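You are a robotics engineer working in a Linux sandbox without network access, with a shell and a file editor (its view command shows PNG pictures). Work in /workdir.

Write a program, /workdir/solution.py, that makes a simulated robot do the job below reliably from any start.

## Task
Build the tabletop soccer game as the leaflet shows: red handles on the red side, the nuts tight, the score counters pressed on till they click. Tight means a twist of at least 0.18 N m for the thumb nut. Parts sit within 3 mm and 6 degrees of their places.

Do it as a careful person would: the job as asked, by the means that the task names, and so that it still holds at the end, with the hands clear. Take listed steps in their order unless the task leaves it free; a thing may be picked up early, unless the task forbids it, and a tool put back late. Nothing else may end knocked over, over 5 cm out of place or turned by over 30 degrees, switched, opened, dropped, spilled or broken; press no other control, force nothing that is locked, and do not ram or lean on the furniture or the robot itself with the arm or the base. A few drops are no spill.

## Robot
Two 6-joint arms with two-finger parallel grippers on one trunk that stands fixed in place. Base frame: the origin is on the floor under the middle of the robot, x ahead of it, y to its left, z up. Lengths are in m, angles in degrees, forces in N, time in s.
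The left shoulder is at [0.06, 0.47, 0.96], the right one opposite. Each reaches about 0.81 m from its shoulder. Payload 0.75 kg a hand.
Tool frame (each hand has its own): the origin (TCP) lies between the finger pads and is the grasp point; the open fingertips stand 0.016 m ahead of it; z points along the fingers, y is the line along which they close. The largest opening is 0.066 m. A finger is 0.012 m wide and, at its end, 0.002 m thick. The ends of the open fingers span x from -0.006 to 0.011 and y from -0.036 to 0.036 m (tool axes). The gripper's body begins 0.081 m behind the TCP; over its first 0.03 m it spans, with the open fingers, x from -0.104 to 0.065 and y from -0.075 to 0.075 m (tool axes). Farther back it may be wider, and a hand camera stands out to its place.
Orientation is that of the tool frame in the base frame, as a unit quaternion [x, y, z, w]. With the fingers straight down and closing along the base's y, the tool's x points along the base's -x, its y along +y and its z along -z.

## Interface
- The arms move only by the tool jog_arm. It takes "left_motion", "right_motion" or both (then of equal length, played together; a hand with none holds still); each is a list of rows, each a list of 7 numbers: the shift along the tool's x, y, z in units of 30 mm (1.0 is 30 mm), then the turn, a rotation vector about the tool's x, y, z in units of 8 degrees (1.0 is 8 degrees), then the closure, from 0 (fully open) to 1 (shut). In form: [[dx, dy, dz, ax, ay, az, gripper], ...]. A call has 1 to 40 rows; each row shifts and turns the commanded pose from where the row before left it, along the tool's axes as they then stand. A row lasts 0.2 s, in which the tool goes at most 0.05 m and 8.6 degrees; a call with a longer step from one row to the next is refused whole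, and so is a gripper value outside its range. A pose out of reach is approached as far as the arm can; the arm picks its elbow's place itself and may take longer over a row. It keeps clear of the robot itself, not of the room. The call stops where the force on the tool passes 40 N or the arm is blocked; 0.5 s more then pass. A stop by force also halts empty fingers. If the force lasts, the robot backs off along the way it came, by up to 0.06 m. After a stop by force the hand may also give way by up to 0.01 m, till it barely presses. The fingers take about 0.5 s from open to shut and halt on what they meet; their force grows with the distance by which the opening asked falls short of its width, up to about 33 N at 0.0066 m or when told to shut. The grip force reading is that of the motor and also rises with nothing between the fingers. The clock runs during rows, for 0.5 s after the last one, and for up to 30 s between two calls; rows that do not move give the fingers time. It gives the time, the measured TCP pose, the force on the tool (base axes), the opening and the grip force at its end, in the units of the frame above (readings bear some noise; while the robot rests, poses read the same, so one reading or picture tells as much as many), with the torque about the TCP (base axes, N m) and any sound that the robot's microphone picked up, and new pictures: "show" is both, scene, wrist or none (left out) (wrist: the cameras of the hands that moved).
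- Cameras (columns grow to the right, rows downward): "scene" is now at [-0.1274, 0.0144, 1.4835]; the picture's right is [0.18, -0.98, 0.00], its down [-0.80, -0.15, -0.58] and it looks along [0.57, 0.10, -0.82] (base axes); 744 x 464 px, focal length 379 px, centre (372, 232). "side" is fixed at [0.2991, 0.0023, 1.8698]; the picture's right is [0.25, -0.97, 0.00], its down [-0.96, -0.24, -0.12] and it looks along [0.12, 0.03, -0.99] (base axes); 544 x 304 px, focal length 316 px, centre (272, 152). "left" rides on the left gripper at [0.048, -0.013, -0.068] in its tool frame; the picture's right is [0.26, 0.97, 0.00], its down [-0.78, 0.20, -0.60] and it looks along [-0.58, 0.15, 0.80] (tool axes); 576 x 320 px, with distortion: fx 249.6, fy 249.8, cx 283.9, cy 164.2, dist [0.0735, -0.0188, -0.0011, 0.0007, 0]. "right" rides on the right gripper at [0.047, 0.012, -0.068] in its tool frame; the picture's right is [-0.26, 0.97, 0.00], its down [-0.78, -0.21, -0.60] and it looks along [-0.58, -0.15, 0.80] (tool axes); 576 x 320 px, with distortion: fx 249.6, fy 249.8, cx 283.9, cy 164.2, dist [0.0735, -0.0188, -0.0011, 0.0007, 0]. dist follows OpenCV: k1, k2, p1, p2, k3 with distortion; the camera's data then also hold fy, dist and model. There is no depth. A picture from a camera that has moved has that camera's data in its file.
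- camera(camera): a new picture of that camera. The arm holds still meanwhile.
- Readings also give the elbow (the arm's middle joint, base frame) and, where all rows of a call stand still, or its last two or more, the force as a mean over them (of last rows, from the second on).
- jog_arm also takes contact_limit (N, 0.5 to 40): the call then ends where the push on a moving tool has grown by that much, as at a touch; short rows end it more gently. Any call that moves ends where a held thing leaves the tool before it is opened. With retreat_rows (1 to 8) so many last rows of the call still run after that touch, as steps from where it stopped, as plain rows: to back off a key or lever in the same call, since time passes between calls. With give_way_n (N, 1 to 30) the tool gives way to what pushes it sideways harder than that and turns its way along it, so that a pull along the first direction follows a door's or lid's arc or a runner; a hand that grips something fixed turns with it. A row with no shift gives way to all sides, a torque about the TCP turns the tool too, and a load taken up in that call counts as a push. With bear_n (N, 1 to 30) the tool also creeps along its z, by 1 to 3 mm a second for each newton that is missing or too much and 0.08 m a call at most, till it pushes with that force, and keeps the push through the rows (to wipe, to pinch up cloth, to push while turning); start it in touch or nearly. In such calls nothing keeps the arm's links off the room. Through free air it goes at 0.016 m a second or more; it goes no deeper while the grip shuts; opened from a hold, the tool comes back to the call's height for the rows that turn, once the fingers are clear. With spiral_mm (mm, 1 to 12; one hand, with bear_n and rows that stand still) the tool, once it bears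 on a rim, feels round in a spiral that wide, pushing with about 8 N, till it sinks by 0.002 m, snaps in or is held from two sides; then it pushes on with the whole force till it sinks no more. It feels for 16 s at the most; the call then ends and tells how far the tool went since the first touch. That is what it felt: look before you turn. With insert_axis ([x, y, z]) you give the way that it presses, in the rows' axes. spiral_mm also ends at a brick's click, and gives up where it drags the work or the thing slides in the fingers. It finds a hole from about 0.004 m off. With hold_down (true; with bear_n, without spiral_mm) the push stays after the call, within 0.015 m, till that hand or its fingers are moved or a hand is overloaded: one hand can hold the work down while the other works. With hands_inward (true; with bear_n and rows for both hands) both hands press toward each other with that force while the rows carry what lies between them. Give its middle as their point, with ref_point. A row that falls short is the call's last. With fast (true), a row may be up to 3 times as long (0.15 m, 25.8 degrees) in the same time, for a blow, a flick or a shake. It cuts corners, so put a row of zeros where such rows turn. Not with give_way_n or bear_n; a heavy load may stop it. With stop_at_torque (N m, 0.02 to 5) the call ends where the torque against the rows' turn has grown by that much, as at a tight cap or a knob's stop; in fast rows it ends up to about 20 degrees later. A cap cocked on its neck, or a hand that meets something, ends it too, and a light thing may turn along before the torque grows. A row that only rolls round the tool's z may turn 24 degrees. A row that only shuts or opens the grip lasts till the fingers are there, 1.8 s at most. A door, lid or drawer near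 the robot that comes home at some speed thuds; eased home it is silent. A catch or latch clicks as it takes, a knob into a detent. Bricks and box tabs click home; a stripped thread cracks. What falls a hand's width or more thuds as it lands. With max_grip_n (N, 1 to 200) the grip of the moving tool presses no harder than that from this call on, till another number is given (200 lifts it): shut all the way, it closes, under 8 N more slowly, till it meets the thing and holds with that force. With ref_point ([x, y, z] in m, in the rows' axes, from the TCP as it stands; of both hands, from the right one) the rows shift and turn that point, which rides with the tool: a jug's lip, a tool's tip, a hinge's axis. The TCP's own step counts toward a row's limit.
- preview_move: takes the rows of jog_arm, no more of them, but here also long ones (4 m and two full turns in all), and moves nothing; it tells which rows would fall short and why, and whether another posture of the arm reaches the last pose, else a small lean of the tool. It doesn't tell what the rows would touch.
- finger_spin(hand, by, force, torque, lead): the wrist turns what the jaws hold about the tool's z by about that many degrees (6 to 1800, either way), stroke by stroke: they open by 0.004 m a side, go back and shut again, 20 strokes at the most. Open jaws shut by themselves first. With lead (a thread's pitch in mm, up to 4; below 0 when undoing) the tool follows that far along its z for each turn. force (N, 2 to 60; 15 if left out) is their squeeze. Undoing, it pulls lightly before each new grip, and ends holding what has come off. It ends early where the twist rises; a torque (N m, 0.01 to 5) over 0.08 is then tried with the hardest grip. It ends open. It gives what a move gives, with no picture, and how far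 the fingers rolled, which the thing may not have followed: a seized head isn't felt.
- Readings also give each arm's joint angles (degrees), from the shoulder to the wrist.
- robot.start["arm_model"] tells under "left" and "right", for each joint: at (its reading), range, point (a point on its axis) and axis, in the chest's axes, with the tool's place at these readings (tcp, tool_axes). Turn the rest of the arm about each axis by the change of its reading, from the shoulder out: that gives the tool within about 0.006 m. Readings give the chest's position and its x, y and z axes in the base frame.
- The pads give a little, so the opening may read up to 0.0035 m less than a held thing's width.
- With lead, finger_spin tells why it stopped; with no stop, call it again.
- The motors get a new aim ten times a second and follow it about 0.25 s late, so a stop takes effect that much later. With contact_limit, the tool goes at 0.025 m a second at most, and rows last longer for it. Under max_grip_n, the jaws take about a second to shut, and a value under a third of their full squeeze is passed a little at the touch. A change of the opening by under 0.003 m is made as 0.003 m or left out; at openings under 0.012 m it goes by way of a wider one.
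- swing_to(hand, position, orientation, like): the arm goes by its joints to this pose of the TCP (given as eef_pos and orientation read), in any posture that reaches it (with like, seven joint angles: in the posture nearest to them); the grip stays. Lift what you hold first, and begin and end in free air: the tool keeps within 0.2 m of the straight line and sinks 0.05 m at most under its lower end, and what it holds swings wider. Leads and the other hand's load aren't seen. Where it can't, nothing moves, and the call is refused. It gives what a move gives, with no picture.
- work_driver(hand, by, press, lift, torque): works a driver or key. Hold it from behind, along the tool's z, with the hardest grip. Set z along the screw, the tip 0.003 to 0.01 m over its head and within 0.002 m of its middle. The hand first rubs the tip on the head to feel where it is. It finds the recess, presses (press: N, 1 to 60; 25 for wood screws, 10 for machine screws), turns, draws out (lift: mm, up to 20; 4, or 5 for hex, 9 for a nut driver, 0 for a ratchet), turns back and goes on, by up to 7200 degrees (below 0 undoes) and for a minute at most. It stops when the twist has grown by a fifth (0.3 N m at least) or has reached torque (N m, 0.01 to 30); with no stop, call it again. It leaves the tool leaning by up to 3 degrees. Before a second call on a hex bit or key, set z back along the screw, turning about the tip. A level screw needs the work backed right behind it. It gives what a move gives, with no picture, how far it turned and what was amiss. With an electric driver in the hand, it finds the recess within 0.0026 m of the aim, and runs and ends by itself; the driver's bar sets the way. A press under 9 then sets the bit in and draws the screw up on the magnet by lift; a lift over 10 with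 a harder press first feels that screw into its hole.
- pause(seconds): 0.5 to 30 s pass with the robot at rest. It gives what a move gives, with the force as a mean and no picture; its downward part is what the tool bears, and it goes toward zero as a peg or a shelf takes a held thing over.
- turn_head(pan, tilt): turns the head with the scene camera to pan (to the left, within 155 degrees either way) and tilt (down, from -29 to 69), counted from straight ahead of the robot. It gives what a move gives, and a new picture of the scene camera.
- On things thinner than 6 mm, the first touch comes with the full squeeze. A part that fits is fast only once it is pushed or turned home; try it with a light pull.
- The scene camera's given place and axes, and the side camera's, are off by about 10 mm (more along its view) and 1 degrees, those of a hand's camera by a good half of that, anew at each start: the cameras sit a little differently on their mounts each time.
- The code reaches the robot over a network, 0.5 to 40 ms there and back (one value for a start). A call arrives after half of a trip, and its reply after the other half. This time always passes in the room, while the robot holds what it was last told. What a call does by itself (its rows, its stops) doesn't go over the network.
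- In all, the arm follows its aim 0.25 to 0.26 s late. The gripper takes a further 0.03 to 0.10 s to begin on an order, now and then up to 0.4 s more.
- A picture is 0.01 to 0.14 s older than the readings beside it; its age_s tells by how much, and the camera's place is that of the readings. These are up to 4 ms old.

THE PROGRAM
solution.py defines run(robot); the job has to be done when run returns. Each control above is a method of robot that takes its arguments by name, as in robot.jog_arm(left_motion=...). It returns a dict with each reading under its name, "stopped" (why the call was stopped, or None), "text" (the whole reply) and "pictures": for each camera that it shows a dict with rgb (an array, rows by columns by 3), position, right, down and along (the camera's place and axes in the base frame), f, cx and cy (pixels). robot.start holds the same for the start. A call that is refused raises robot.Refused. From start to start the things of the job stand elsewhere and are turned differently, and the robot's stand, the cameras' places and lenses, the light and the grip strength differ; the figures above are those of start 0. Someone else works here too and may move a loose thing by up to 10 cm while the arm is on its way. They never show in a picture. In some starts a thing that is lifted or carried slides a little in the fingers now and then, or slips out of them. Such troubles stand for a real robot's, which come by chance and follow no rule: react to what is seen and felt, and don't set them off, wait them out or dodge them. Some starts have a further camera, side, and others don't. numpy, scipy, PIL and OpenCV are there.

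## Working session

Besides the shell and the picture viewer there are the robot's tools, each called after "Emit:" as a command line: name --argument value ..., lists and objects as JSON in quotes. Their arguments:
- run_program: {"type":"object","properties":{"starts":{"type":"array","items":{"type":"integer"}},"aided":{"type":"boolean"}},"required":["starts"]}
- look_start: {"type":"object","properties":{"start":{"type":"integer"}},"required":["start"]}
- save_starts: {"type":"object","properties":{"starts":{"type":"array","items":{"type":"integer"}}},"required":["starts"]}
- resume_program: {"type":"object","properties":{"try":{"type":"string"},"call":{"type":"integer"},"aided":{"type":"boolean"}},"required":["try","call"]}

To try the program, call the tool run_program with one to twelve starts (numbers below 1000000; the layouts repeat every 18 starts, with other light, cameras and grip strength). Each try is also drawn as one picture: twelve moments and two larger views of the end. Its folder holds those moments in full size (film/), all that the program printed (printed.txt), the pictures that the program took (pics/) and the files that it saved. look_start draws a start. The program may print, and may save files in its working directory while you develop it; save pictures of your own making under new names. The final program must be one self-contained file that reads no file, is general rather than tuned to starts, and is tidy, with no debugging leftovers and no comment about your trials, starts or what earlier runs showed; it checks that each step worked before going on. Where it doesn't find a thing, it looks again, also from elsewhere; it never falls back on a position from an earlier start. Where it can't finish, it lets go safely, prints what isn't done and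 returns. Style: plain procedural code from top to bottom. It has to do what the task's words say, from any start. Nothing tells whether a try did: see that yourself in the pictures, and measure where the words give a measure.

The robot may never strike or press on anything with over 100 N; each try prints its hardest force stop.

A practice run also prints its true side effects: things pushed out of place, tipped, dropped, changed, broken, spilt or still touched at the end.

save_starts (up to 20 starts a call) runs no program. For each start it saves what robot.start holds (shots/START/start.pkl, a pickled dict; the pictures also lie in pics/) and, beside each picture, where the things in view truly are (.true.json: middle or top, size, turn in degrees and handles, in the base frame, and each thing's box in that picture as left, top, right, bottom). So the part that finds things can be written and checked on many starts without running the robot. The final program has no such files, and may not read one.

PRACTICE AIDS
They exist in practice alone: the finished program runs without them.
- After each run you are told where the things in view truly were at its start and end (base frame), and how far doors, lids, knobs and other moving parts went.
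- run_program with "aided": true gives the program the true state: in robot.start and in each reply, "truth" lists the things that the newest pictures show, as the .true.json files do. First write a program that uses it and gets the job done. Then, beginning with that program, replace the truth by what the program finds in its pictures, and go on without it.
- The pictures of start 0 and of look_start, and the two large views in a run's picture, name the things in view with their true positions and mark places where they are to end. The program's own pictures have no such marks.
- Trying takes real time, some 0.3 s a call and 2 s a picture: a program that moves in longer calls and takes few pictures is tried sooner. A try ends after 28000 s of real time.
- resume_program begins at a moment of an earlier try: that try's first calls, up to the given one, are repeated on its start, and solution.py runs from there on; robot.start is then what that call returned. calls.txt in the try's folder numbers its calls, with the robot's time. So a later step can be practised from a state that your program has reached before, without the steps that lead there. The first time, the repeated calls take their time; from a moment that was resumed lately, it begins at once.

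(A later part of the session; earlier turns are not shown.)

```bash
cd /workdir; cat src/e_seeing.py src/f_moving.py src/g_box.py
```

```text
# ---------------------------------------------------------------- finding things

TABLE_RIM = 12 * MM
LEAST_FIT = dict(box=0.5, tray=0.45, goal=0.52, rod=0.3, rail=0.45, counter=0.33, nut=0.43)


def nearest_blur(pixels):
    return min((1, 2, 4, 8), key=lambda blur: abs(np.log(blur / pixels)))


def without_others(view, thing):
    """The view with blanks for the other loose things, and for whatever has the thing's colour on the fixed ones."""
    blank = np.zeros(view["hidden"].shape, np.uint8)
    for other in fixtures(thing) + loose(thing):
        for colour, corners in zip(other["model"]["colours"], other["model"]["corners"]):
            if other["kind"] != "tray" or thing["kind"] == "tray":
                shade(view, blank, apply(inverse(view["T"]) @ other["T"], corners), int(colour == thing["colour"] or not is_fixture(other)))
    layers(view, 1)
    return dict(view, hidden=view["hidden"] | (blank > 0), layers={0: view["layers"][0]})


def guesses(view, thing, spots):
    """Rough poses at which the thing might rest with its anchor over one of the spots, best first."""
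    eye, grain = inverse(view["T"]), thing["grain"] * MM
    hiding = [(other["model"], eye @ other["T"]) for other in fixtures(thing)]
    distance = np.median(apply(eye, spots)[:, 2])
    blur = nearest_blur(0.7 * grain * view["K"][0, 0] / distance)
    coloured = layers(view, blur)[thing["colour"]]
    if thing["kind"] == "tray":
        coloured = cv2.dilate(coloured, np.ones((6 * blur, 6 * blur)))
    found = []
    for rank, rest in enumerate(thing["rests"]):
        anchor = apply(rest, thing["anchor"])
        seeds = spots + UP * anchor[2]
        seeds = seeds[at_pixels(coloured, project(view, apply(eye, seeds))) > 64]
        seeds = seeds[in_sight(view, apply(eye, seeds + UP * 3 * MM), hiding if thing["kind"] != "tray" else ())]
        radius = length(apply(rest, thing["corners"])[:, :2] - anchor[:2]).max()
        count = int(np.ceil(30 * DEG * radius / (1.5 * grain)))
        fine_turns = (np.arange(count) - (count - 1) / 2) * 30 / count
        regions = np.floor(seeds[:, :2] / (0.3 * distance)) @ [1, 1000]
        for region in np.unique(regions):
            group = seeds[regions == region]
            for yaw in range(0, 360, 30):
                about = turn("z", yaw) @ shift(*-anchor) @ rest
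                pattern = template(view, thing["model"], eye @ pose(group.mean(0)) @ about, most=50)
                if pattern is not None:
                    poses = (pose(group)[:, None] @ turn("z", fine_turns) @ about).reshape(-1, 4, 4)
                    fit = rating(view, pattern, eye @ poses, blur)
                    found.append((fit.max(), poses[fit.argmax()], 0.03 * (rank > 0)))
    return [(T, handicap) for _, T, handicap in sorted(found, key=lambda item: item[2] - item[0])]


def find(view, thing, near=None, within=0.04):
    """The pose at which the thing fits the picture best, anywhere on the table or near a point, and how well it fits."""
    grain = thing["grain"] * MM
    if near is None:
        spots = np.mgrid[STATE["front"]:STATE["front"] + 0.5:grain, STATE["right"] + 0.03:STATE["left"] - 0.03:grain, :1].reshape(3, -1).T
    else:
        spots = np.mgrid[-within:within:grain, -within:within:grain, :1].reshape(3, -1).T + near
    spots[:, 2] = heights_of(fixtures(thing))[cells_of(spots)]
    view = without_others(view, thing)
    tried, best = [], (None, 0.0)
    for T, handicap in guesses(view, thing, spots):
        outline_points = apply(T, thing["corners"])
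        if all(np.abs(outline_points - before).max() > 2.5 * grain for before in tried):
            tried.append(outline_points)
            spread = doubt(thing, T, 0.7 * thing["grain"])
            spread[2] *= min(1, 0.2 / (view["T"][2, 3] - TABLE))
            T, fit = search(view, thing["model"], T, spread, blockers(fixtures(thing)), tries=300)
            best = max(best, (T, fit - handicap), key=lambda item: item[1])
            if len(tried) == 8:
                break
    if thing["kind"] == "box" and best[0] is not None:
        eye, ends = inverse(view["T"]), [best[0], best[0] @ turn("z", 180)]
        best = max(ends, key=lambda T: rating(view, template(view, thing["model"], eye @ T, most=1500), (eye @ T)[None], 1)), best[1]
    return best


def find_table(view):
    """Notes the table's near and side edges, where the bright top gives way to the dark below."""
    spots = np.moveaxis(np.mgrid[0.1:0.7:2 * MM, -0.9:1.1:2 * MM, TABLE:TABLE + 1], 0, -1)[:, :, 0]
    grey = between_pixels(view["rgb"], project(view, apply(inverse(view["T"]), spots))).min(2)
    ahead = np.median(grey[:, 275:700], 1)
    front = np.argmax((ahead[10:] - ahead[:-10])[:190]) + 5
    across = np.median(grey[front + 10:front + 110], 0)
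    rise = across[10:] - across[:-10]
    STATE.update(front=spots[front, 0, 0] + TABLE_RIM, right=spots[0, np.argmax(rise[:330]) + 5, 1],
                 left=spots[0, np.argmin(rise[700:]) + 705, 1])


def scene_view():
    """A new picture of the head's camera, which stays aimed at the table."""
    view = view_of(STATE["robot"].camera(camera="scene")["pictures"]["scene"])
    view["T"] = STATE.get("head camera", view["T"])
    view["white"] = white_of([view])
    return view


def correct_head_camera(view):
    """Corrects the given pose of the head's camera by the box, whose pose the hands' cameras have measured."""
    box = THINGS["box"]
    spread = np.diag([8, 8, 8, 0.8, 0.8, 0.8])
    spread[:3, 3:] = np.cross(np.eye(3), box["T"][:3, 3] - view["T"][:3, 3]).T * 0.8 * DEG / MM
    seen, _ = find(view, box, box["T"][:3, 3], 0.07)
    seen, _ = search(view, box["model"], pose(seen[:3, 3], box["T"][:3, :3]), spread / 4)
    seen, _, _ = refine([view], box["model"], seen, spread, expected=box["T"])
    STATE["head camera"] = view["T"] = box["T"] @ inverse(seen) @ view["T"]


def survey(view):
    """Checks in a picture of the whole table where the things are, and searches for those that have moved."""
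    for thing in others():
        if not thing["fitted"]:
            spread = doubt(thing, thing["T"], 3)
            T, fit = search(without_others(view, thing), thing["model"], thing["T"], spread, blockers(fixtures(thing)), tries=200)
            if fit < LEAST_FIT[thing["kind"]] - 0.05 or length((middle_of(thing, T) - middle_of(thing))[:2]) > 0.015:
                thing["T"] = None
    for thing in THINGS.values():
        if thing["T"] is None:
            T, fit = find(view, thing)
            if fit > LEAST_FIT[thing["kind"]]:
                thing["T"] = T


# ---------------------------------------------------------------- keeping clear of things

def gripper_points():
    """Points on the shut fingers (with the side that each opens to) and on the gripper's body."""
    sections = [finger_section(z, 0) for z in (16, 12, 7, 1, -6, -14, -23, -33, -45, -58, -70)]
    finger = np.vstack(sections + [(s[[0, 1]] + s[[2, 3]]) / 2 for s in sections[3:]])
    plate = [(x, y, z) for x in (-40, -20, 0, 20, 40) for y in range(-75, 76, 25) for z in (-81, -111) if z == -81 or abs(x) == 40]
    motor = [(x, y, z) for x in (-104, -82, -60) for y in (-25, 0, 25) for z in (-83, -115, -145)]
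    camera = [(x, y, z) for x in (32, 48, 65) for y in (-30, -10, 10, 30) for z in (-60, -85)]
    wrist = lathe([(-140, 45), (-175, 45), (-210, 45), (-245, 45)], sides=8)
    return (np.vstack([finger, finger * [1, -1, 1]]) * MM, np.repeat([[0, 1, 0], [0, -1, 0]], len(finger), 0),
            np.vstack([plate, motor, camera, wrist]) * MM)


FINGER_POINTS, FINGER_SIDES, BODY_POINTS = gripper_points()


def obstacles(*but):
    """Height maps with three widths of margin. The widest also shuts off the back of the table, where the leaflet stands."""
    heights = heights_of(others(*but))
    wide = widened(heights, 12)
    wide[cells_of(np.array([STATE["front"] + 0.44, 0]))[0]:] = TABLE + 0.32
    return widened(heights, 2), widened(heights, 6), wide


def gap(heights, tools, points):
    """How high the lowest of the points stays over the map, for each tool pose."""
    gaps = [np.zeros(0)]
    for part in np.array_split(tools, len(tools) // 400 + 1):
        spots = apply(part, points)
        gaps.append((spots[..., 2] - heights[cells_of(spots)]).min(-1))
    return np.concatenate(gaps)


def fingers_at(width):
    return FINGER_POINTS + FINGER_SIDES * width / 2


def held_pose(hand):
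    return tool_pose(hand) @ ARMS[hand]["grip"]


def travel(hand, T):
    """Takes the tool to T: up as far as is needed, across by the joints, and down."""
    arm, here, wide = ARMS[hand], tool_pose(hand), obstacles()[2]
    points = np.vstack([BODY_POINTS, fingers_at(opening(hand))])
    if arm["holds"] is not None:
        points = np.vstack([points, apply(arm["grip"], arm["holds"]["model"]["p"][::12])])
    routes = []
    for level in np.arange(min(here[2, 3], T[2, 3]), max(here[2, 3], T[2, 3], 1.0) + 0.01, 0.01):
        A, B = raised(here, max(level - here[2, 3], 0)), raised(T, max(level - T[2, 3], 0))
        across = sweep(hand, A, B)
        routes.append((min(gap(wide, arm_pose(hand, sweep(hand, A, B, 3)), points).min(), 0.018), -level, A, across, B))
    _, _, A, across, B = max(routes, key=lambda route: route[:2])
    follow({hand: np.vstack([joints_for(hand, line(here, A, 0.02)), across - arm["offsets"], joints_for(hand, line(B, T, 0.02))])})


def park(hand):
    """Moves the hand out of the way of the other hand and of the scene camera."""
    spot = shift(0.3, 0.5 * SIDE[hand], 1.05) @ pointing(0, 0)
    if length(tool_pose(hand)[:3, 3] - spot[:3, 3]) > 0.03:
        travel(hand, spot)


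def other_hand(hand):
    return HANDS[hand == "left"]


# ---------------------------------------------------------------- looking with the hands' cameras

def hide_fingers(view, mount, width):
    mask = np.zeros(view["hidden"].shape, np.uint8)
    for _, corners in finger_pieces(width, -50):
        shade(view, mask, apply(inverse(mount), corners * MM), 1)
    return view["hidden"] | (cv2.dilate(mask, np.ones((7, 7))) > 0)


def wrist_picture(hand):
    """A new picture of the hand's camera, with the joint readings that belong to it."""
    command({hand: [ARMS[hand]["aim"]]}, show="wrist")
    view = view_of(STATE["reply"]["pictures"][hand])
    view["joints"] = arm_joints(hand, view["T"] @ inverse(ARMS[hand]["given mount"]))
    return view


def wrist_view(hand):
    arm, view = ARMS[hand], wrist_picture(hand)
    view["tool"] = arm_pose(hand, view["joints"] + arm["offsets"])
    view.update(T=view["tool"] @ arm["mount"], white=arm["white"], hidden=hide_fingers(view, arm["mount"], opening(hand)))
    return view


def viewpoints(hand, target, points, distances, but=()):
    """Tool poses whose camera has the target beside the fingers, with a cost that grows where the points don't show."""
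    arm = ARMS[hand]
    heading, tilt, roll, distance = (g.ravel() for g in np.meshgrid(range(0, 360, 30), (0, 15, 30, 45), range(0, 360, 30), distances))
    R = pointing(heading, tilt, roll)
    ray = rays_of(arm["lens"], [arm["lens"]["K"][0, 2], 70])
    spot = apply(arm["mount"], distance[:, None] * ray / length(ray))
    tools = pose(target - (R[:, :3, :3] @ spot[..., None])[..., 0]) @ R
    cost = 2 * strain(hand, tools) + 4 * distance
    usable = np.isfinite(cost) & ((tilt > 0) | (heading == 0))
    usable[usable] = gap(obstacles()[2], tools[usable], np.vstack([BODY_POINTS, fingers_at(OPEN)])) > 0.025
    tools, cost = tools[usable], cost[usable]
    cameras = tools @ arm["mount"]
    sight = cameras[:, None, :3, 3] - points
    steps = points[:, None] + sight[:, :, None] * np.linspace(0.04, 0.6, 20)[:, None]
    unseen = (heights_of(others(*but))[cells_of(steps)] > steps[..., 2]).any(-1)
    unseen |= at_pixels(hide_fingers(arm["lens"], arm["mount"], OPEN), project(arm["lens"], apply(inverse(cameras), points)))
    slope = np.arccos(sight[..., 2].mean(1) / length(sight.mean(1))) / DEG
    way = np.abs(arm_joints(hand, tools) - read_joints(hand)).max(1)
    return tools, cost + 5 * unseen.mean(1) + ((slope - 22) / 25) ** 2 + way / 500


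def sample_points(thing):
    marks = thing["model"]["p"]
    return apply(thing["T"], marks[np.linspace(0, len(marks) - 1, 24).astype(int)])


# ---------------------------------------------------------------- calibration: joint offsets and camera mounts

def adjust(sightings, finger_poses):
    """Finds the joints' offsets, the cameras' mounts and the box's pose that agree best with what the cameras saw."""
    box, start = THINGS["box"], THINGS["box"]["T"]

    def unpack(x):
        arms = {hand: (y[:6], nudged(ARMS[hand]["given mount"], y[6:])) for hand, y in zip(HANDS, (x[:12], x[12:24]))}
        return arms, nudged(shift(*start[:2, 3], TABLE) @ turn("z", yaw_of(start)), [x[24], x[25], 0, 0, 0, x[26]])

    def misses(x):
        arms, B = unpack(x)
        return np.array([nudge_between(B, arm_pose(hand, q + arms[hand][0]) @ arms[hand][1] @ C) for hand, q, C in sightings])

    def residuals(x):
        fingers = [nudge_between(np.eye(4), unpack(x)[0][hand][1] @ C) / [0.2, 0.2, 0.5, 0.4, 0.4, 0.1] for hand, C in finger_poses.items()]
        usual = np.tile([2] * 6 + [10] * 3 + [0.7] * 3, 2)
        return np.r_[(misses(x) / [0.7, 0.7, 0.7, 0.2, 0.2, 0.15]).ravel(), np.ravel(fingers), x[:24] / usual, x[24:] / 50]

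    x = least_squares(residuals, np.zeros(27), loss="soft_l1", ftol=1e-4).x
    arms, box["T"] = unpack(x)
    for hand in HANDS:
        ARMS[hand]["offsets"], ARMS[hand]["mount"] = arms[hand]
    return length(misses(x)[:, :3])


def varied_views(hand, count=7):
    """Pictures of the box from postures that differ as much as they can."""
    box = THINGS["box"]
    tools, cost = viewpoints(hand, middle_of(box) + [0, 0.03 * SIDE[hand], 0], sample_points(box), (0.2, 0.25), [box])
    tools = tools[(cost < cost.min() + 2.5) & (tools[:, 2, 3] > TABLE + 0.15)]
    joints = arm_joints(hand, tools) / [15, 15, 25, 30, 25, 80]
    chosen = [length(joints - joints.mean(0)).argmin()]
    while len(chosen) < count:
        chosen.append(length(joints[:, None] - joints[chosen]).min(1).argmax())
    views = []
    for k in sorted(chosen, key=lambda k: joints[k, 5]):
        travel(hand, tools[k])
        views.append(wrist_picture(hand))
    park(hand)
    return views


def calibrate():
    """The readings are some degrees off. Pictures of the box and of the fingers show by how much. True if they agree."""
    box, sightings, finger_poses = THINGS["box"], [], {}
    fingers = solid(finger_pieces(OPEN, -20), 1)
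    for hand in HANDS:
        arm, views = ARMS[hand], varied_views(hand)
        blend = dict(views[0], rgb=np.mean([view["rgb"] for view in views], 0), T=arm["given mount"], layers={})
        spread = np.diag([8, 8, 8, 0.6, 0.6, 0.6])
        T = refine([blend], fingers, search(blend, fingers, np.eye(4), spread, rounds=3)[0], spread, expected=np.eye(4))[0]
        finger_poses[hand] = inverse(blend["T"]) @ T
        arm["mount"] = inverse(finger_poses[hand])
        for view in views:
            view.update(T=arm_pose(hand, view["joints"] + arm["offsets"]) @ arm["mount"], hidden=hide_fingers(view, arm["mount"], OPEN))
        arm["white"] = white_of(views)
        while views:
            view = views.pop()
            view.update(T=arm_pose(hand, view["joints"] + arm["offsets"]) @ arm["mount"], white=arm["white"])
            spread = np.diag([15, 15, 8, 2, 2, 3])
            T, fit = search(view, box["model"], box["T"], spread, rounds=3)
            T, met, _ = refine([view], box["model"], T, spread)
            if fit > 0.5 and met > 0.6:
                sightings.append((hand, view["joints"], inverse(view["T"]) @ T))
                misses = adjust(sightings, finger_poses)
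    return all(sum(miss < 2.5 for miss, sighting in zip(misses, sightings) if sighting[0] == hand) >= 5 for hand in HANDS) if sightings else False


# ---------------------------------------------------------------- bringing the box within reach

STUDS = np.array([[x, y, 80] for x in (-125, 125) for y in (-81, 81)]) * MM
BOX_RIM = np.array([[x, y, 0] for x in np.linspace(-167, 167, 23) for y in np.linspace(-87, 87, 13) if abs(x) == 167 or abs(y) == 87]) * MM


def stud_distances(boxes):
    """For each hand, pose of the box and stud: how far the stud is from the shoulder."""
    return np.array([length((apply(boxes, STUDS) - shoulder(hand))[..., :2]) for hand in HANDS])


def box_ways():
    """Ways (stacks of poses) to places where the box lies across the robot's front, clear of other things; the best first."""
    box = THINGS["box"]
    room = cv2.distanceTransform((heights_of(others(box)) < TABLE + MM).astype(np.uint8), cv2.DIST_L2, 5) * CELL

    def crowding(poses, overhang):
        rim = apply(poses, BOX_RIM)
        edges = np.minimum(rim[..., 0] - STATE["front"] + overhang, STATE["front"] + 0.42 - rim[..., 0])
        return np.square(ramp(np.minimum(room[cells_of(rim)], edges + 0.02), 0.02, 0)).max(-1)

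    start = np.r_[box["T"][:2, 3], yaw_of(box["T"])]
    ends = np.array([[x, y, start[2] + wrapped(across + skew - start[2])] for x in STATE["front"] + np.arange(0.08, 0.25, 0.005)
                     for y in np.arange(-0.05, 0.25, 0.01) for across in (-90, 90) for skew in (-16, -8, 0, 8, 16)])
    poses = shift(ends[:, 0], ends[:, 1], TABLE) @ turn("z", ends[:, 2])
    cost = 8 * crowding(poses, 0) + 40 * np.maximum(stud_distances(poses).min(0).max(-1) - 0.54, 0) + 2 * np.abs(ends[:, 1])
    cost += 2 * length(ends[:, :2] - start[:2]) + np.abs(ends[:, 2] - start[2]) / 200 + 2 * np.abs(np.cos(ends[:, 2] * DEG))
    u = np.linspace(0, 1, 31)[:, None]
    bends = np.mgrid[-0.06:0.061:0.015, -0.06:0.061:0.015, :1].reshape(3, -1).T
    ways = []
    for k in np.argsort(cost)[:24]:
        shares = np.stack([np.c_[u ** p, u ** q, u ** r] for p, q, r in ((1, 1, 1), (2, 1, 1), (3, 3, 1), (1, 3, 1), (1, 1, 2))])
        tracks = (start + shares * (ends[k] - start))[:, None] + np.sin(np.pi * u) * bends[:, None]
        tracks = tracks.reshape(-1, len(u), 3)
        poses = shift(tracks[..., 0], tracks[..., 1], TABLE) @ turn("z", tracks[..., 2])
        left, right = stud_distances(poses).max(2)
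        stretch = np.maximum(left, right[:, ::-1]).min(1)
        effort = 20 * crowding(poses, 0.04).mean(1) + 3 * length(np.diff(tracks[..., :2], axis=1)).sum(1) + 2 * ramp(stretch, 0.64, 0.74)
        ways.append((cost[k] + effort.min(), poses[effort.argmin()]))
    return sorted(ways, key=lambda way: way[0])


def stud_holds(way):
    """Each hand's tool poses, holding a stud of its own, as far along the way as the arms can go, and how awkward that is."""
    studs, wide, tools, costs = apply(way, STUDS), obstacles(THINGS["box"])[2], {}, {}
    for hand in HANDS:
        outward = studs - shoulder(hand)
        heading = np.arctan2(outward[..., 1], outward[..., 0]) / DEG
        tools[hand] = pose(studs) @ pointing(heading, np.arange(0, 46, 5.0)[:, None, None]) @ shift(-2.5 * MM, 0, -11 * MM)
        cost = strain(hand, tools[hand]) + np.linspace(0, 0.5, 10)[:, None, None]
        cost += 5 * ramp(gap(wide, tools[hand].reshape(-1, 4, 4), BODY_POINTS), 0.015, 0).reshape(cost.shape)
        costs[hand] = np.maximum.accumulate(cost, 1)
    apart = np.minimum.accumulate(studs[:, :, None, 1] - studs[:, None, :, 1]) > 0.08
    total = costs["left"].min(0)[:, :, None] + costs["right"].min(0)[:, None, :] + np.linspace(15, 0, len(way))[:, None, None]
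    total = np.where(apart, total + 50 * (0.3 - length(STUDS[:, None] - STUDS)), np.inf)
    last, *chosen = np.unravel_index(total.argmin(), total.shape)
    return total.min(), {hand: tools[hand][costs[hand][:, last, k].argmin(), :last + 1, k] for hand, k in zip(HANDS, chosen)}


def drag_box(way, holds):
    """Takes the box by two studs and slides it along the way. The shoulders' swing is soft, so its command is made to lead."""
    for hand in HANDS:
        set_opening(hand, 0.03)
        travel(hand, raised(holds[hand][0], 0.03))
        settle(hand, holds[hand][0], 1.5)
    for hand in HANDS:
        set_opening(hand, 0)
    lead = {hand: np.zeros(6) for hand in HANDS}
    for k in [*range(1, len(holds["left"])), -1, -1]:
        if min(opening(hand) for hand in HANDS) < 0.002:
            break
        wanted = {hand: joints_for(hand, holds[hand][k]) for hand in HANDS}
        follow({hand: [wanted[hand] + lead[hand]] for hand in HANDS}, rest=False, free=False)
        for hand in HANDS:
            lead[hand][0] = np.clip(0.8 * (lead[hand] + wanted[hand] - read_joints(hand))[0], -6, 6)
        THINGS["box"]["T"] = way[:len(holds["left"])][k]
    for hand in HANDS:
        relax(hand)
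    for hand in HANDS:
        set_opening(hand, 0.03)
    for hand in HANDS:
        park(hand)


def plan_drag():
    options = [(cost, way, *stud_holds(way)) for cost, way in box_ways()]
    _, way, _, holds = min(options, key=lambda option: option[0] + 0.3 * option[2])
    return way, holds
```

```bash
cd /workdir; cat src/h_planning.py src/i_handling.py
```

```text
# ---------------------------------------------------------------- ways to hold the parts, and where they belong

X, Y, Z = np.eye(3)
HOP_COST = 2.5


def fan(centre, closing, approach, leans, width, depth, extra=0.0, fitting=np.inf, rolls=(0, 180)):
    """Grasps that close through `centre`, leaning about that line, with the tips `depth` mm past it.
    Each is the tool's pose, the width, a cost, and a further cost for fitting the part with it."""
    frame = pose(np.array(centre) * MM, np.c_[np.cross(closing, approach), closing, approach])
    tools = frame @ turn("y", np.array(leans))[:, None] @ turn("z", np.array(rolls)) @ shift(-2.5 * MM, 0, (depth - 16) * MM)
    return [(G, width * MM, extra, fitting) for G in tools.reshape(-1, 4, 4)]


def grasps_of(thing):
    kind, some, every = thing["kind"], range(-50, 51, 10), range(0, 360, 10)
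    if kind == "goal":
        grasps = fan((19, 0, 60), X, -Z, some, 38, 9, fitting=0)
        for s in (1, -1):
            grasps += fan((19, s * 33, 45), X, -s * Y, some, 38, 7, 0.5) + fan((19, s * 33, 12), X, Z, some, 38, 5, 1)
            grasps += fan((6, s * 35.5, 25), Y, X, some, 9, 6, 1)
    elif kind == "rod":
        middle = 0 if "striker" in thing["name"] else -29
        grasps = [g for R in turn("y", np.arange(-105, 106, 15))[:, :3, :3] for lean in range(-30, 31, 10)
                  for g in fan((0, middle - lean / 5, 0), R @ X, R @ -Z, [lean], 8, 4, fitting=0)]
    elif kind == "rail":
        grasps = [g for x in (0, 25, 50, 75) for g in fan((x, 0, 6), Y, -Z, some, 20, 3, (x / 100) ** 2)]
        grasps += fan((0, 3, 6), Z, -Y, some, 12, 3) + fan((125, 0, 6), Y, -Z, (15, 20, 25, 30), 20, 3.5, fitting=0, rolls=[180])
    elif kind == "nut":
        grasps = fan((0, 0, 9.5), Y, -Z, every, 27, 5) + fan((0, 0, 9.5), Y, -Z, every, 27, 1.5, 0.7)
        grasps += fan((2.5, 0, 9.5), Y, -Z, [0], 27, 5, fitting=0, rolls=[180])
    else:
        grasps = fan((0, 0, 12), Y, -Z, every, 60, 3.5, 0.7) + fan((0, 0, 7), X, -Z, some, 16, 4, fitting=0)
    return [np.array(column) for column in zip(*grasps)]


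def symmetries_of(thing):
    """The poses that leave the part looking the same."""
    turns = turn("z", np.arange(0, 360, dict(nut=15, rail=180, counter=180).get(thing["kind"], 360)))
    return np.vstack([turns, turns @ shift(z=12 * MM) @ turn("x", 180)]) if thing["kind"] == "rail" else turns


def seats_of(thing):
    """Where the leaflet puts such a part, in the box's frame."""
    kind, red = thing["kind"], thing["name"].startswith("red")
    if kind == "rail":
        return [shift(0, y, 68 * MM) for y in STUDS[:2, 1]]
    if kind == "nut":
        return [shift(x, y, 80 * MM) for x, y, _ in STUDS]
    if kind == "rod":
        return [turn("z", 0 if red else 180) @ shift((32 if "striker" in thing["name"] else -95) * MM, 0, 56 * MM)]
    goal = turn("z", 180 if red else 0) @ shift(125 * MM, 0, 10 * MM)
    return [goal if kind == "goal" else goal @ shift(19 * MM, 0, 64 * MM)]


# ---------------------------------------------------------------- choosing a hand, a grasp and a place to set down

def awkwardness(hand, tools, width, maps):
    """For each tool pose the arm's strain, the hand's lean and the nearness of things; infinite where it can't be had."""
    steep, cant = -tools[:, 2, 2], np.abs(tools[:, 2, 1])
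    cost = np.full(len(tools), np.inf)
    k = (steep > 0.4) & (cant < 0.75)
    cost[k] = strain(hand, tools[k]) + 2 * (1 - steep[k]) + (cant[k] / 0.45) ** 2
    k = np.isfinite(cost)
    cost[k] += np.interp(gap(maps[2], tools[k], BODY_POINTS), [-0.005, 0.003, 0.015], [100, 2, 0])
    k = cost < 20
    fingers = fingers_at(min(width + 0.008, OPEN))
    cost[k] += np.interp(gap(maps[0], tools[k], fingers), [-0.012, -0.003, 0.001], [12, 4, 0])
    cost[k] += ramp(gap(maps[1], tools[k], fingers), 0, -0.003)
    return np.where(cost < 20, cost, np.inf)


def grasp_costs(hand, thing, poses, maps):
    """For each pose of the part and each grasp: the cost, and the part's equivalent pose at which it is least."""
    grasps, widths, _, _ = grasps_of(thing)
    variants = poses[:, None] @ symmetries_of(thing)
    cost = np.zeros(variants.shape[:2] + widths.shape)
    for width in np.unique(widths):
        for first in range(0, len(poses), 10):
            tools = variants[first:first + 10, :, None] @ grasps[widths == width]
            cost[first:first + 10, :, widths == width] = awkwardness(hand, tools.reshape(-1, 4, 4), width, maps).reshape(tools.shape[:3])
    return cost.min(1), cost.argmin(1), variants


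def rest_places(thing, maps):
    """Level spots with room for the part: the poses to let go at, the poses it then comes to rest in, and their costs."""
    kind, box, level = thing["kind"], THINGS["box"]["T"], np.eye(4)
    turns = dict(goal=[level, turn("x", 86), turn("x", -86)], rod=[turn("y", 90), turn("y", -90)], rail=[level],
                 nut=[level, turn("y", 90)], counter=[level, turn("y", 90)])[kind]
    spots = apply(box, np.mgrid[-20:21, -20:21, :1].reshape(3, -1).T * 0.027) * [1, 1, 0]
    spots = spots[(np.abs(spots[:, 0] - STATE["front"] - 0.19) < 0.16) & (np.abs(spots[:, 1] - box[1, 3]) < 0.4)]
    lowest = -widened(-heights_of(others(thing)), 2)
    yaws = turn("z", yaw_of(box) + np.arange(0, 30 if kind == "nut" else 360, 30))
    places = []
    for rank, rest in enumerate(resting(thing["model"], turns)):
        rest = shift(*-apply(rest, thing["middle"])[:2]) @ rest
        size = np.abs(apply(rest, thing["corners"])).max(0) * [1, 1, 0]
        footprint = np.mgrid[-1:1:(size[0] // 0.006 + 2) * 1j, -1:1:(size[1] // 0.006 + 2) * 1j, :1].reshape(3, -1).T * size
        frames = (pose(spots)[:, None] @ yaws).reshape(-1, 4, 4)
        top = -gap(maps[1], frames, footprint)
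        good = top - lowest[cells_of(apply(frames, 0.4 * footprint))].min(1) < 2 * MM
        good &= apply(frames, footprint)[..., 0].min(1) > STATE["front"] + 0.01
        good &= (top < TABLE + 11 * MM) | ((np.abs(top - TABLE - 80 * MM) < MM) & (kind in ("nut", "counter")) & (rank == 0))
        frames, top = frames[good], top[good]
        cost = 0.5 * (top - lowest[cells_of(apply(frames, footprint))].min(1) > 3 * MM) + 0.5 * (rank > 0)
        appeal = np.abs(frames[:, 1, 3]) + frames[:, 0, 3] - 2 * top + np.random.default_rng(0).exponential(0.15, len(top))
        for k in np.argsort(appeal)[:(25 if kind == "nut" else 90) // (1 + (rank > 0))]:
            T = raised(frames[k], top[k]) @ rest
            places.append((T, T, cost[k]))
            if kind == "rail":
                places.append((raised(T, 9 * MM) @ turn("x", 45), T, cost[k] + 1))
    return places


def plan_hop(thing, seats):
    """The first hop on the easiest way to one of the seats: its cost to the end, hand, grasp, and the part's pose before and after."""
    maps, (grasps, widths, extra, fitting) = obstacles(thing), grasps_of(thing)
    places = [(THINGS["box"]["T"] @ seat, None, 0.0) for seat in seats]
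    for with_rests in (False, True):
        if with_rests:
            places += rest_places(thing, maps)
        ends = np.array([place[0] for place in places])
        setting = {hand: grasp_costs(hand, thing, ends, maps) for hand in HANDS}
        for hand in HANDS:
            setting[hand][0][:len(seats)] += fitting
        first = {hand: grasp_costs(hand, thing, thing["T"][None], maps) for hand in HANDS}
        after = [next((j for j, other in enumerate(places) if other[0] is place[1]), 0) for place in places]
        to_go = np.where(np.arange(len(places)) < len(seats), 0, np.inf)
        for _ in range(4):
            onward = {hand: setting[hand][0] + to_go[:, None] + extra for hand in HANDS}
            again = np.min([(setting[hand][0] + onward[hand].min(0)).min(1) for hand in HANDS], 0)[after]
            to_go[len(seats):] = (again + HOP_COST + [place[2] for place in places])[len(seats):]
        total = {hand: first[hand][0][0] + onward[hand] for hand in HANDS}
        hand = min(HANDS, key=lambda hand: total[hand].min())
        k, g = np.unravel_index(total[hand].argmin(), total[hand].shape)
        if total[hand][k, g] < HOP_COST + 0.5:
            break
    (_, spin_before, before), (_, spin_after, later) = first[hand], setting[hand]
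    return dict(cost=total[hand][k, g], hand=hand, grasp=grasps[g], width=widths[g], before=before[0, spin_before[0, g]],
                after=later[k, spin_after[k, g]], seat=seats[k] if k < len(seats) else None)


# ---------------------------------------------------------------- picking up and setting down

PADS = np.array([2.5, 0, 12]) * MM


def measure(view, thing, T, spread, hiding):
    """The thing's pose near T by a close picture, how well it fits, and the share of its edges that are met."""
    model, eye, results = thing["model"], inverse(view["T"]), [(0.0, T, 0.0, 0.0)]
    for number, x in enumerate(np.random.default_rng(0).standard_normal((10, 6)) * np.linspace(0, 0.8, 10)[:, None]):
        found = search(view, model, nudged(T, spread @ x), spread, hiding)[0] if number else T
        found, met, _ = refine([view], model, found, spread, hiding, expected=T)
        pattern = template(view, model, eye @ found, [(m, eye @ B) for m, B in hiding], 400)
        if pattern is not None:
            fit, surprise = rating(view, pattern, (eye @ found)[None], 1)[0], length(np.linalg.solve(spread, nudge_between(T, found)))
            results.append((fit + 0.5 * met - 0.004 * surprise ** 2, found, fit, met))
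    return max(results, key=lambda result: result[0])[1:]


def look_for(hand, thing):
    """Takes a close look at where the thing was last seen. True if it is there."""
    size = length(thing["corners"] - thing["middle"]).max()
    set_opening(hand, OPEN)
    tools, cost = viewpoints(hand, middle_of(thing), sample_points(thing), 0.14 + 0.6 * size + np.array([0, 0.04, 0.08]), [thing])
    travel(hand, tools[cost.argmin()])
    view, hiding = wrist_view(hand), blockers(others(thing))
    starts = [thing["T"], find(view, thing, apply(thing["T"], thing["anchor"]), 0.03)[0]]
    results = [measure(view, thing, T, doubt(thing, T, mm), hiding) for T, mm in zip(starts, (6, 2)) if T is not None]
    T, fit, met = max(results, key=lambda result: result[1] + result[2])
    print("look", thing["name"], [(round(f, 2), round(m, 2)) for _, f, m in results], nudge_between(thing["T"], T).round(1), show(T))  # DEV
    keep(view, "look " + thing["name"], [(thing, T)])  # DEV
    thing["T"] = T
    return fit > LEAST_FIT[thing["kind"]]


def headroom(tool, width, least):
    """The tool's pose raised till the fingers are clear of everything."""
    clearance = gap(obstacles()[1], tool[None], fingers_at(width))[0]
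    return raised(tool, max(least, 0.008 - clearance))


def finger_room(thing, tool, width):
    """The opening at which the fingers pass the part and its neighbours best."""
    heights = obstacles(thing)[1]
    openings = np.minimum(width + np.array([0.02, 0.016, 0.012, 0.008]), OPEN)
    return max(openings, key=lambda opened: min(round(gap(heights, tool[None], fingers_at(opened))[0], 3), 0))


def pick(thing, hop):
    """Takes hold of the part and lifts it. True if it came along."""
    hand, grasp, width = hop["hand"], hop["grasp"], hop["width"]
    set_opening(hand, OPEN)
    travel(hand, headroom(hop["before"] @ grasp, OPEN, 0.025))
    view = wrist_view(hand)
    T, fit, met = measure(view, thing, hop["before"], doubt(thing, hop["before"], 2), blockers(others(thing)))
    print("hover", thing["name"], round(fit, 2), round(met, 2), nudge_between(hop["before"], T).round(1))  # DEV
    keep(view, "hover " + thing["name"], [(thing, T)])  # DEV
    thing["T"], tool = T, T @ grasp
    opened = finger_room(thing, tool, width)
    set_opening(hand, opened)
    settle(hand, headroom(tool, opened, 0.012), 1)
    glide(hand, tool, 4 * MM, free=False)
    print("  down", nudge_between(tool, tool_pose(hand)).round(1))  # DEV
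    ARMS[hand]["grip"] = inverse(tool_pose(hand)) @ T
    ARMS[hand]["grip"][1, 3] = inverse(grasp)[1, 3]
    set_opening(hand, 0)
    print("  shut", opening(hand), STATE["reply"][hand + "_ft_force"])  # DEV
    ARMS[hand]["holds"], thing["T"] = thing, None
    glide(hand, raised(tool_pose(hand), 0.025), 6 * MM)
    return abs(opening(hand) - width + 0.001) < 0.004


def look_in_hand(hand, view):
    """Measures how the part sits between the fingers."""
    arm, thing = ARMS[hand], ARMS[hand]["holds"]
    expected = view["tool"] @ arm["grip"]
    spread = np.kron(np.eye(2), view["tool"][:3, :3])
    spread[:3, 3:] = np.cross(view["tool"][:3, :3].T, expected[:3, 3] - apply(view["tool"], PADS)).T * DEG / MM
    T, fit, met = measure(view, thing, expected, spread * [2, 0.5, 2, 1, 2.5, 0.8], ())
    print("  in hand", round(fit, 2), round(met, 2), nudge_between(arm["grip"], inverse(view["tool"]) @ T).round(1))  # DEV
    arm["grip"] = inverse(view["tool"]) @ T
    return fit


def let_go(hand, T):
    """Opens the fingers a little, so that the part stays at T, and draws them up."""
    arm, thing = ARMS[hand], ARMS[hand]["holds"]
    relax(hand)
    opened = finger_room(thing, tool_pose(hand), opening(hand))
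    set_opening(hand, opened)
    arm["holds"], thing["T"] = None, T
    glide(hand, headroom(tool_pose(hand), opened, 0.02), 6 * MM)


def set_down(hand, T):
    """Sets the part down at a resting place."""
    arm = ARMS[hand]
    travel(hand, raised(T @ inverse(arm["grip"]), 0.015))
    view = wrist_view(hand)
    look_in_hand(hand, view)
    keep(view, "rest " + arm["holds"]["name"], [(arm["holds"], view["tool"] @ arm["grip"])])  # DEV
    settle(hand, raised(T @ inverse(arm["grip"]), 5 * MM), 1)
    left = feel(hand, (T @ inverse(arm["grip"]))[2, 3] - 4 * MM, give=2, step=1.5)
    print("  set down", round(left, 1))  # DEV
    let_go(hand, T)
```

```bash
cd /workdir; cat src/j_fitting.py probe2.py m_x.py; cat dev.py vv.py truth.py
```

```text
# ---------------------------------------------------------------- fitting parts

ENTRY = dict(goal=58 * MM, rod=16 * MM, rail=21 * MM, nut=9 * MM, counter=7 * MM)  # height over the seat at the first touch
RAIL_HOLES = np.array([[125, 0, 0], [-125, 0, 0]]) * MM
TIGHT = 0.32  # N m as the wrist reads it, friction included


def past_part(hand, view):
    """The view with a blank where the held part is."""
    arm, mask = ARMS[hand], np.zeros(view["hidden"].shape, np.uint8)
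    for corners in arm["holds"]["model"]["corners"]:
        shade(view, mask, apply(inverse(arm["mount"]) @ arm["grip"], corners), 1)
    return dict(view, hidden=view["hidden"] | (cv2.dilate(mask, np.ones((7, 7))) > 0), layers={0: view["layers"][0]})


def sight(hand, seat, mm):
    """Measures the held part and the box in one picture; the box may be `mm` off. Gives the pose of the seat."""
    arm, box, view = ARMS[hand], THINGS["box"], wrist_view(hand)
    look_in_hand(hand, view)
    thing, view = arm["holds"], past_part(hand, view)
    T, fit, met = measure(view, box, box["T"], np.diag([mm, mm, 0.5 * mm, 0.15 * mm, 0.15 * mm, 0.3 * mm]), blockers(fixtures(box)))
    print("  box", round(fit, 2), round(met, 2), nudge_between(box["T"] @ seat, T @ seat).round(1))  # DEV
    place_box(T)
    shown = [(thing, view["tool"] @ arm["grip"]), (box, T)]  # DEV
    if thing["kind"] == "counter":
        goal = THINGS[thing["name"].replace("counter", "goal")]
        G, fit, met = measure(view, goal, goal["T"], np.diag([1, 1, 0.5, 0.2, 0.2, 0.5]) * mm / 2, blockers(fixtures(goal)))
        print("  goal", round(fit, 2), round(met, 2), nudge_between(goal["T"], G).round(1))  # DEV
        goal.update(T=G, seat=inverse(T) @ G)
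        shown[1] = (goal, G)  # DEV
        T = G @ inverse(seats_of(goal)[0])
    keep(view, "sight " + thing["name"], shown)  # DEV
    return T @ seat


def tool_for(hand, T):
    """The tool's pose that puts the held part at T."""
    return T @ inverse(ARMS[hand]["grip"])


def line_up(hand, seat):
    """Holds the part over its seat and measures both. Gives the pose of the seat."""
    entry = ENTRY[ARMS[hand]["holds"]["kind"]]
    place_box(levelled(THINGS["box"]["T"]))
    travel(hand, tool_for(hand, raised(THINGS["box"]["T"] @ seat, entry + 0.045)))
    glide(hand, tool_for(hand, raised(sight(hand, seat, 3), entry + 0.02)))
    return sight(hand, seat, 1.5)


def enter(hand, seat, depth, play, lead=np.zeros(3)):
    """Lowers the part's point `lead` by `depth` mm into its seat, where it has so many mm of play in x and y.
    Where it stands up on the rim, it is tried again beside the spots that failed. Gives the pose of the seat."""
    T, entry = line_up(hand, seat), ENTRY[ARMS[hand]["holds"]["kind"]]
    spots = np.mgrid[-4:4.1:0.25, -4:4.1:0.25, :1].reshape(3, -1).T
    hope, stray = np.exp(-length(spots) / 0.6), np.zeros(3)
    for _ in range(30):
        spot = spots[cv2.GaussianBlur(hope.reshape(33, 33), (0, 0), 2.5).argmax()]
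        rim = tool_for(hand, raised(T @ pose((spot - stray) * MM), entry))
        settle(hand, raised(rim, 3 * MM), 0.8)
        feel(hand, rim[2, 3] - (depth + 2.5) * MM, first=4)
        wanted = inverse(T) @ held_pose(hand)
        T = sight(hand, seat, 1)
        landed = (apply(inverse(T) @ held_pose(hand), lead) - lead) / MM
        print("  try", spot[:2], "landed", landed.round(1), "under rim %.1f" % (entry / MM - landed[2]), nudge_between(T, held_pose(hand))[3:].round(1))  # DEV
        if landed[2] < entry / MM - depth:
            return T
        hope *= 1 - 0.85 * np.exp(-0.5 * np.square((spots - landed)[:, :2] / play).sum(1))
        stray[:2] += 0.3 * ((apply(wanted, lead) - lead) / MM - spot)[:2]
        relax(hand)
        glide(hand, raised(tool_pose(hand), 3 * MM))
    raise RuntimeError("it doesn't go in")


def push_home(hand, T):
    """Lowers a part that has entered its seat as far as it goes, and lets go of it."""
    left = feel(hand, tool_for(hand, T)[2, 3] - 5 * MM, give=3.5, step=3)
    print("  home", round(left - 5, 1), nudge_between(T, held_pose(hand)).round(1))  # DEV
    let_go(hand, T)


def fit_goal(hand, seat):
    push_home(hand, enter(hand, seat, 4.5, (0.45, 0.9)))


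def fit_rod(hand, seat):
    push_home(hand, enter(hand, seat, 7, (2, 9)))


def fit_rail(hand, seat):
    """The hole between the fingers goes over its stud first. Then the far end is lowered, at one angle after another."""
    def tipped(lift, aside=0.0):
        return pose(RAIL_HOLES[0]) @ turn("z", aside / 250 / DEG) @ turn("y", lift / 250 / DEG) @ pose(-RAIL_HOLES[0])

    T = enter(hand, seat @ tipped(12), 4.5, (0.8, 0.8), RAIL_HOLES[0]) @ inverse(tipped(12))
    for aside in (0, 1.2, -1.2, 0, 2.4, -2.4, 1.2, -1.2, 0, 3.6, -3.6, 2.4, -2.4, 4.8, -4.8):
        drift = (apply(held_pose(hand), RAIL_HOLES[0]) - apply(T, RAIL_HOLES[0])) * [0.5, 0.5, 0]
        for lift in (11, -1):
            glide(hand, tool_for(hand, pose(drift) @ raised(T, ENTRY["rail"] - 7 * MM) @ tipped(lift, aside)), free=False)
        T = sight(hand, seat, 1)
        heights = apply(inverse(T) @ held_pose(hand), RAIL_HOLES)[:, 2]
        print("  far end", aside, apply(inverse(T) @ held_pose(hand), RAIL_HOLES).ravel() / MM)  # DEV
        if heights.max() < ENTRY["rail"] - 3.5 * MM:
            return push_home(hand, T)
    raise RuntimeError("the far end doesn't go over its stud")


def nut_grasp(hand, T, wrist):
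    """The upright grasp on the nut at T at which the wrist's roll is nearest to this angle."""
    tools = pose(T[:3, 3] + UP * 20.5 * MM) @ pointing(np.arange(0, 360, 2.0), 0)
    return tools[np.abs(arm_joints(hand, tools)[:, 5] - wrist).argmin()]


def twist(hand):
    return STATE["reply"][hand + "_wrist_torque"][2]


def fit_nut(hand, seat):
    arm, nut = ARMS[hand], ARMS[hand]["holds"]
    T = enter(hand, seat, 3.2, (0.6, 0.6))
    roll(hand, 150 - read_joints(hand)[5])
    P = pose(held_pose(hand)[:3, 3])
    arm["holds"] = None
    for stroke in range(14):
        relax(hand)
        set_opening(hand, 0.038)
        roll(hand, -145 - read_joints(hand)[5])
        view = wrist_view(hand)
        P, fit, met = measure(view, nut, P, np.diag([2, 2, 1, 0.5, 0.5, 0.01]), ())
        keep(view, "spin", [(nut, P)])  # DEV
        P = pose(P[:3, 3])
        print("  nut", round(fit, 2), round(met, 2), (P - T)[:3, 3] / MM, "tool", (tool_pose(hand) - P)[:3, 3] / MM)  # DEV
        settle(hand, nut_grasp(hand, P, -145), 0.7)
        if P[2, 3] - T[2, 3] < 0.6 * MM:
            checkpoint("tighten")  # DEV
            set_opening(hand, 0)
            trace = []
            for _ in range(12):
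                roll(hand, 1.5)
                trace.append(twist(hand))
                if twist(hand) > TIGHT:
                    break
            print("  tighten", trace)  # DEV
            if twist(hand) > TIGHT:
                break
        set_opening(hand, 0, 5)
        follow({hand: [joints_for(hand, raised(tool_pose(hand), -1.5 * MM))]}, rest=False, free=False)
        roll(hand, 150 - read_joints(hand)[5])
        print("    stroke", STATE["reply"][hand + "_grasp_force"], opening(hand), STATE["reply"][hand + "_ft_force"], twist(hand), (tool_pose(hand) - P)[:3, 3] / MM)  # DEV
    arm["holds"] = nut
    let_go(hand, P)


def fit_counter(hand, seat):
    T = enter(hand, seat, 2, (0.6, 0.6))
    checkpoint("counter_in")  # DEV
    for give in (5, 8, 11):
        feel(hand, tool_for(hand, T)[2, 3] - 12 * MM, give=give)
        T = sight(hand, seat, 1)
        print("  pressed", nudge_between(T, held_pose(hand)), STATE["reply"][hand + "_ft_force"])  # DEV
        if (held_pose(hand) - T)[2, 3] < MM:
            break
    let_go(hand, T)


FITTERS = dict(goal=fit_goal, rod=fit_rod, rail=fit_rail, nut=fit_nut, counter=fit_counter)


# ======== development harness
import pickle,os,time,glob,traceback
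np.set_printoptions(precision=2,suppress=True,linewidth=200)
class Spy:
    def __init__(s,robot): s.r=robot; s.start=robot.start; s.Refused=robot.Refused; s.n=0; s.truth={}
    def __getattr__(s,name):
        def f(**k):
            r=getattr(s.r,name)(**k); s.n+=1
            e=extra(r)
            if name not in('jog_arm','camera','swing_to','turn_head') or r.get('stopped') or any(w in ' '.join(e).lower() for w in ('sound','heard','click','thud','spiral','left the','short')) or 'bear_n' in k:
                print('   [%d %s]'%(s.n,name),r.get('stopped'),e)
            return r
        return f
def extra(r): return [l for l in r['text'].split('\n') if l and not l.startswith(('left','right','chest','head','clock','It is shown'))]
def strip(): return {n:{k:t[k] for k in t if k in('T','fitted','seat','done','hint')} for n,t in THINGS.items()}
def checkpoint(tag):
    n=STATE['robot'].n
    pickle.dump(({h:dict(a,holds=a['holds'] and a['holds']['name']) for h,a in ARMS.items()},{k:v for k,v in STATE.items() if k not in('robot','reply')},strip(),n),open('ck_%s.pkl'%tag,'wb'))
    print('== checkpoint',tag,'call',n,'clock',STATE['reply'].get('clock'),'cpu %.0f'%time.process_time())
def restore(robot,path):
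    a,s,t,n=pickle.load(open(path,'rb')); list_things(); STATE.clear(); STATE.update(s,robot=robot,reply=robot.start); robot.n=n
    for k in t: THINGS[k].update(t[k])
    for h in a: ARMS[h]=dict(a[h],holds=a[h]['holds'] and THINGS[a[h]['holds']])
KEEP=[0]
def keep(view,tag,items=()):
    KEEP[0]+=1
    pickle.dump((dict(view,layers={},rgb=view['rgb'].astype(np.uint8)),[(t['name'],T) for t,T in items],strip()),open('view_%03d_%s.pkl'%(KEEP[0],tag.replace(' ','_')),'wb'))
def show(T): return '(%.1f %.1f %.1f yaw %.1f tilt %.1f)'%(*T[:3,3]*1000,yaw_of(T),np.degrees(np.arccos(np.clip(T[2,2],-1,1))))
def free_seats(t): return [s for s in seats_of(t) if not any(length(middle_of(t,THINGS['box']['T']@s)-middle_of(o))<.01 for o in others() if o['fitted'] and o['kind']==t['kind'])]
def tiltof(T): return round(np.degrees(np.arccos(min(1,-T[2,2]))))
def bring(t,hand=None):
    """pick and relay until the part is in the hand that fits it"""
    for hop in range(4):
        hand=hand or min(HANDS,key=lambda h:length(middle_of(t)-shoulder(h)))
        park(other_hand(hand)); look_for(hand,t)
        p=plan_hop(t,free_seats(t)); hand=p['hand']
        print('plan',t['name'],hand,round(p['cost'],1),tiltof(p['before']@p['grasp']),tiltof(p['after']@p['grasp']),show(p['after']),p['seat'] is not None)
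        park(other_hand(hand))
        assert pick(t,p)
        if p['seat'] is not None: return hand,inverse(THINGS['box']['T'])@p['after']
        set_down(hand,p['after']); hand=other_hand(hand)
def do(t):
    hand,seat=bring(t); FITTERS[t['kind']](hand,seat); t.update(fitted=True,seat=seat); checkpoint(t['name'].replace(' ','_'))
def movebox():
    box=THINGS['box']
    for k in range(3):
        way,holds=plan_drag()
        drag_box(way,holds)
        v=scene_view(); T,s,met=measure(v,box,box['T'],doubt(box,box['T'],6),()); print('want',show(way[-1]),'seen',show(T),s,met)
        box['T']=levelled(T)
        if len(holds['left'])==len(way): break
def run(robot):
    robot=Spy(robot)
    wake(robot); list_things()
    STATE['front']=.4
    for h in HANDS: park(h)
    call('turn_head',pan=5,tilt=50)
    v=scene_view(); find_table(v); box=THINGS['box']; box['T'],s=find(v,box); print(show(box['T']),s)
    print(calibrate(),show(box['T']))
    correct_head_camera(v); find_table(v); survey(v)
    checkpoint('cal')
    movebox(); checkpoint('box')
    for n in ('blue goal','red goal','red keeper rod','blue keeper rod','red striker rod','blue striker rod','rail 1','rail 2'): do(THINGS[n])
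    do(min((t for t in loose() if t['kind']=='nut'),key=lambda t:length(middle_of(t)-shoulder('right'))))
    do(THINGS['blue counter'])
import glob,pickle,sys,time,os
from util import up,grid
for _f in sorted(glob.glob('/workdir/src/*.py')): exec(compile(open(_f).read(),_f,'exec'))
np.set_printoptions(precision=2,suppress=True,linewidth=200)
if 'TABLE' not in globals(): TABLE=.74
def loadrun(run):
    L=pickle.load(open(glob.glob(f'/workdir/runs/{run:03d}_*/log.pkl')[0],'rb'))
    return L,lambda i:view_of(L[i][4]['pictures'][L[i][1]])
def draw(v,items,k=3,flip=True,crop=None,gamma=1,blockers=()):
    im=cv2.resize((255*(v['rgb'][:,:,::-1]/255)**gamma).astype(np.uint8),None,fx=k,fy=k,interpolation=cv2.INTER_CUBIC)
    eye=inverse(v['T']); allp=[]
    for m,T in items:
        p,n,_,_=outline(v,m,eye@T,[(a,eye@b) for a,b in blockers],4000)
        uv=project(v,apply(eye@T,p)); allp.append(uv)
        for p in (uv+.5)*k-.5: cv2.circle(im,tuple(int(x*16) for x in p),10,(255,0,255),-1,cv2.LINE_AA,4)
    if crop=='auto':
        uv=np.vstack(allp); a=np.maximum(uv.min(0)-15,0).astype(int); b=(uv.max(0)+15).astype(int)
        im=im[int(a[1]*k):int(b[1]*k),int(a[0]*k):int(b[0]*k)]; crop=None
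    if flip: im=im[::-1,::-1].copy()
    if crop: im=im[int(crop[1]*k):int(crop[3]*k),int(crop[0]*k):int(crop[2]*k)].copy()
    return im.copy()
def fitto(im,w,h):
    s=min(w/im.shape[1],h/im.shape[0]); return cv2.resize(im,None,fx=s,fy=s,interpolation=cv2.INTER_AREA if s<1 else cv2.INTER_CUBIC)
def readpose(r,h): return pose(r[h+'_eef_pos'],Rotation.from_quat(r[h+'_orientation']).as_matrix())
def jointsof(r,h): return np.array(r[h+'_joint angles'])[[0,1,3,4,5,6]]*([1]*6 if h=='right' else [-1,1,1,-1,1,-1])
def wedge(w,s,back=-55):
    k=(16-back)/36
    return np.array([[-5,0,16],[5,0,16],[-5,1.53,16],[5,1.53,16]]+[[x,y,back] for x in (-5-12.4*k,5+7.5*k) for y in (3.45*k,1.53+15.77*k)])*[1,s,1]+[0,s*w*500,0]
def hidefingers(v,G,w,grow=5):
    m=np.zeros(v['hidden'].shape,np.uint8)
    for s in (1,-1):
        cv2.fillConvexPoly(m,cv2.convexHull(project(v,apply(inverse(G),wedge(w,s)*MM)).round().astype(np.int32)),1)
    v['hidden']=v['hidden']|(cv2.dilate(m,np.ones((grow,grow)))>0)
def world(i):
    s,t=pickle.load(open('/workdir/cache/w%d.pkl'%i,'rb')); list_things(); STATE.clear(); STATE.update(s)
    for n in t: THINGS[n]['T']=t[n]
    a=pickle.load(open('/workdir/runs/012_start0/ck_cal.pkl','rb'))[0]
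    for h in HANDS: ARMS[h]=a[h]
def topview(k=1):
    H=heights_of(others()); im=cv2.applyColorMap((ramp(H,TABLE,TABLE+.09)**.6*255).astype(np.uint8),cv2.COLORMAP_VIRIDIS)
    im[cells_of(np.array([STATE['front'],0]))[0]]=255
    return im
def topfinish(im): return im[40:330,130:770][::-1,::-1].copy()
def toppoly(im,pts,c): i,j=cells_of(pts); cv2.polylines(im,[np.c_[j,i].astype(np.int32)],True,c,1)
from dev import *
list_things()
fs=[f for a in sys.argv[2:] for f in sorted(glob.glob('runs/%s*/view_%s*.pkl'%(sys.argv[1],a if not a.isdigit() else '%03d'%int(a))))]
ims=[]
for f in fs:
    v,items,st=pickle.load(open(f,'rb')); v['rgb']=v['rgb'].astype(np.float32)
    its=[(THINGS[n]['model'],T) for n,T in items]
    im=draw(v,its,2,gamma=.75,blockers=its+[(THINGS[n]['model'],t['T']) for n,t in st.items() if t['fitted'] and n not in dict(items)]); im=fitto(im,int(os.environ.get('W',640)),1000)
    cv2.putText(im,os.path.basename(f)[5:-4],(5,18),0,.6,(0,255,0),2); ims.append(im)
grid(ims,'v/v.png',min(len(ims),int(os.environ.get('C',2))))
import json,glob
def truth(i):
    out={}
    for f in sorted(glob.glob(f'shots/{i}/pics/*.true.json')):
        for t in json.load(open(f))['things']:
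            out[(t['name'],tuple(t['centre']))]=t
    return sorted(out.values(),key=lambda t:t['name'])
if __name__=='__main__':
    import collections
    by=collections.defaultdict(list)
    for i in range(18):
        for t in truth(i):
            by[t['name']].append((i,t))
    for n,l in by.items():
        print(n,l[0][1]['size'], set(k for i,t in l for k in t)-{'name','centre','size','yaw','tilt','foot_top_z','box'})
        print('  '+' | '.join(f"{i}: {t['centre'][0]*1000:.0f},{t['centre'][1]*1000:.0f},{t['centre'][2]*1000:.0f} y{t['yaw']:.0f} t{t['tilt']}" for i,t in l))
```

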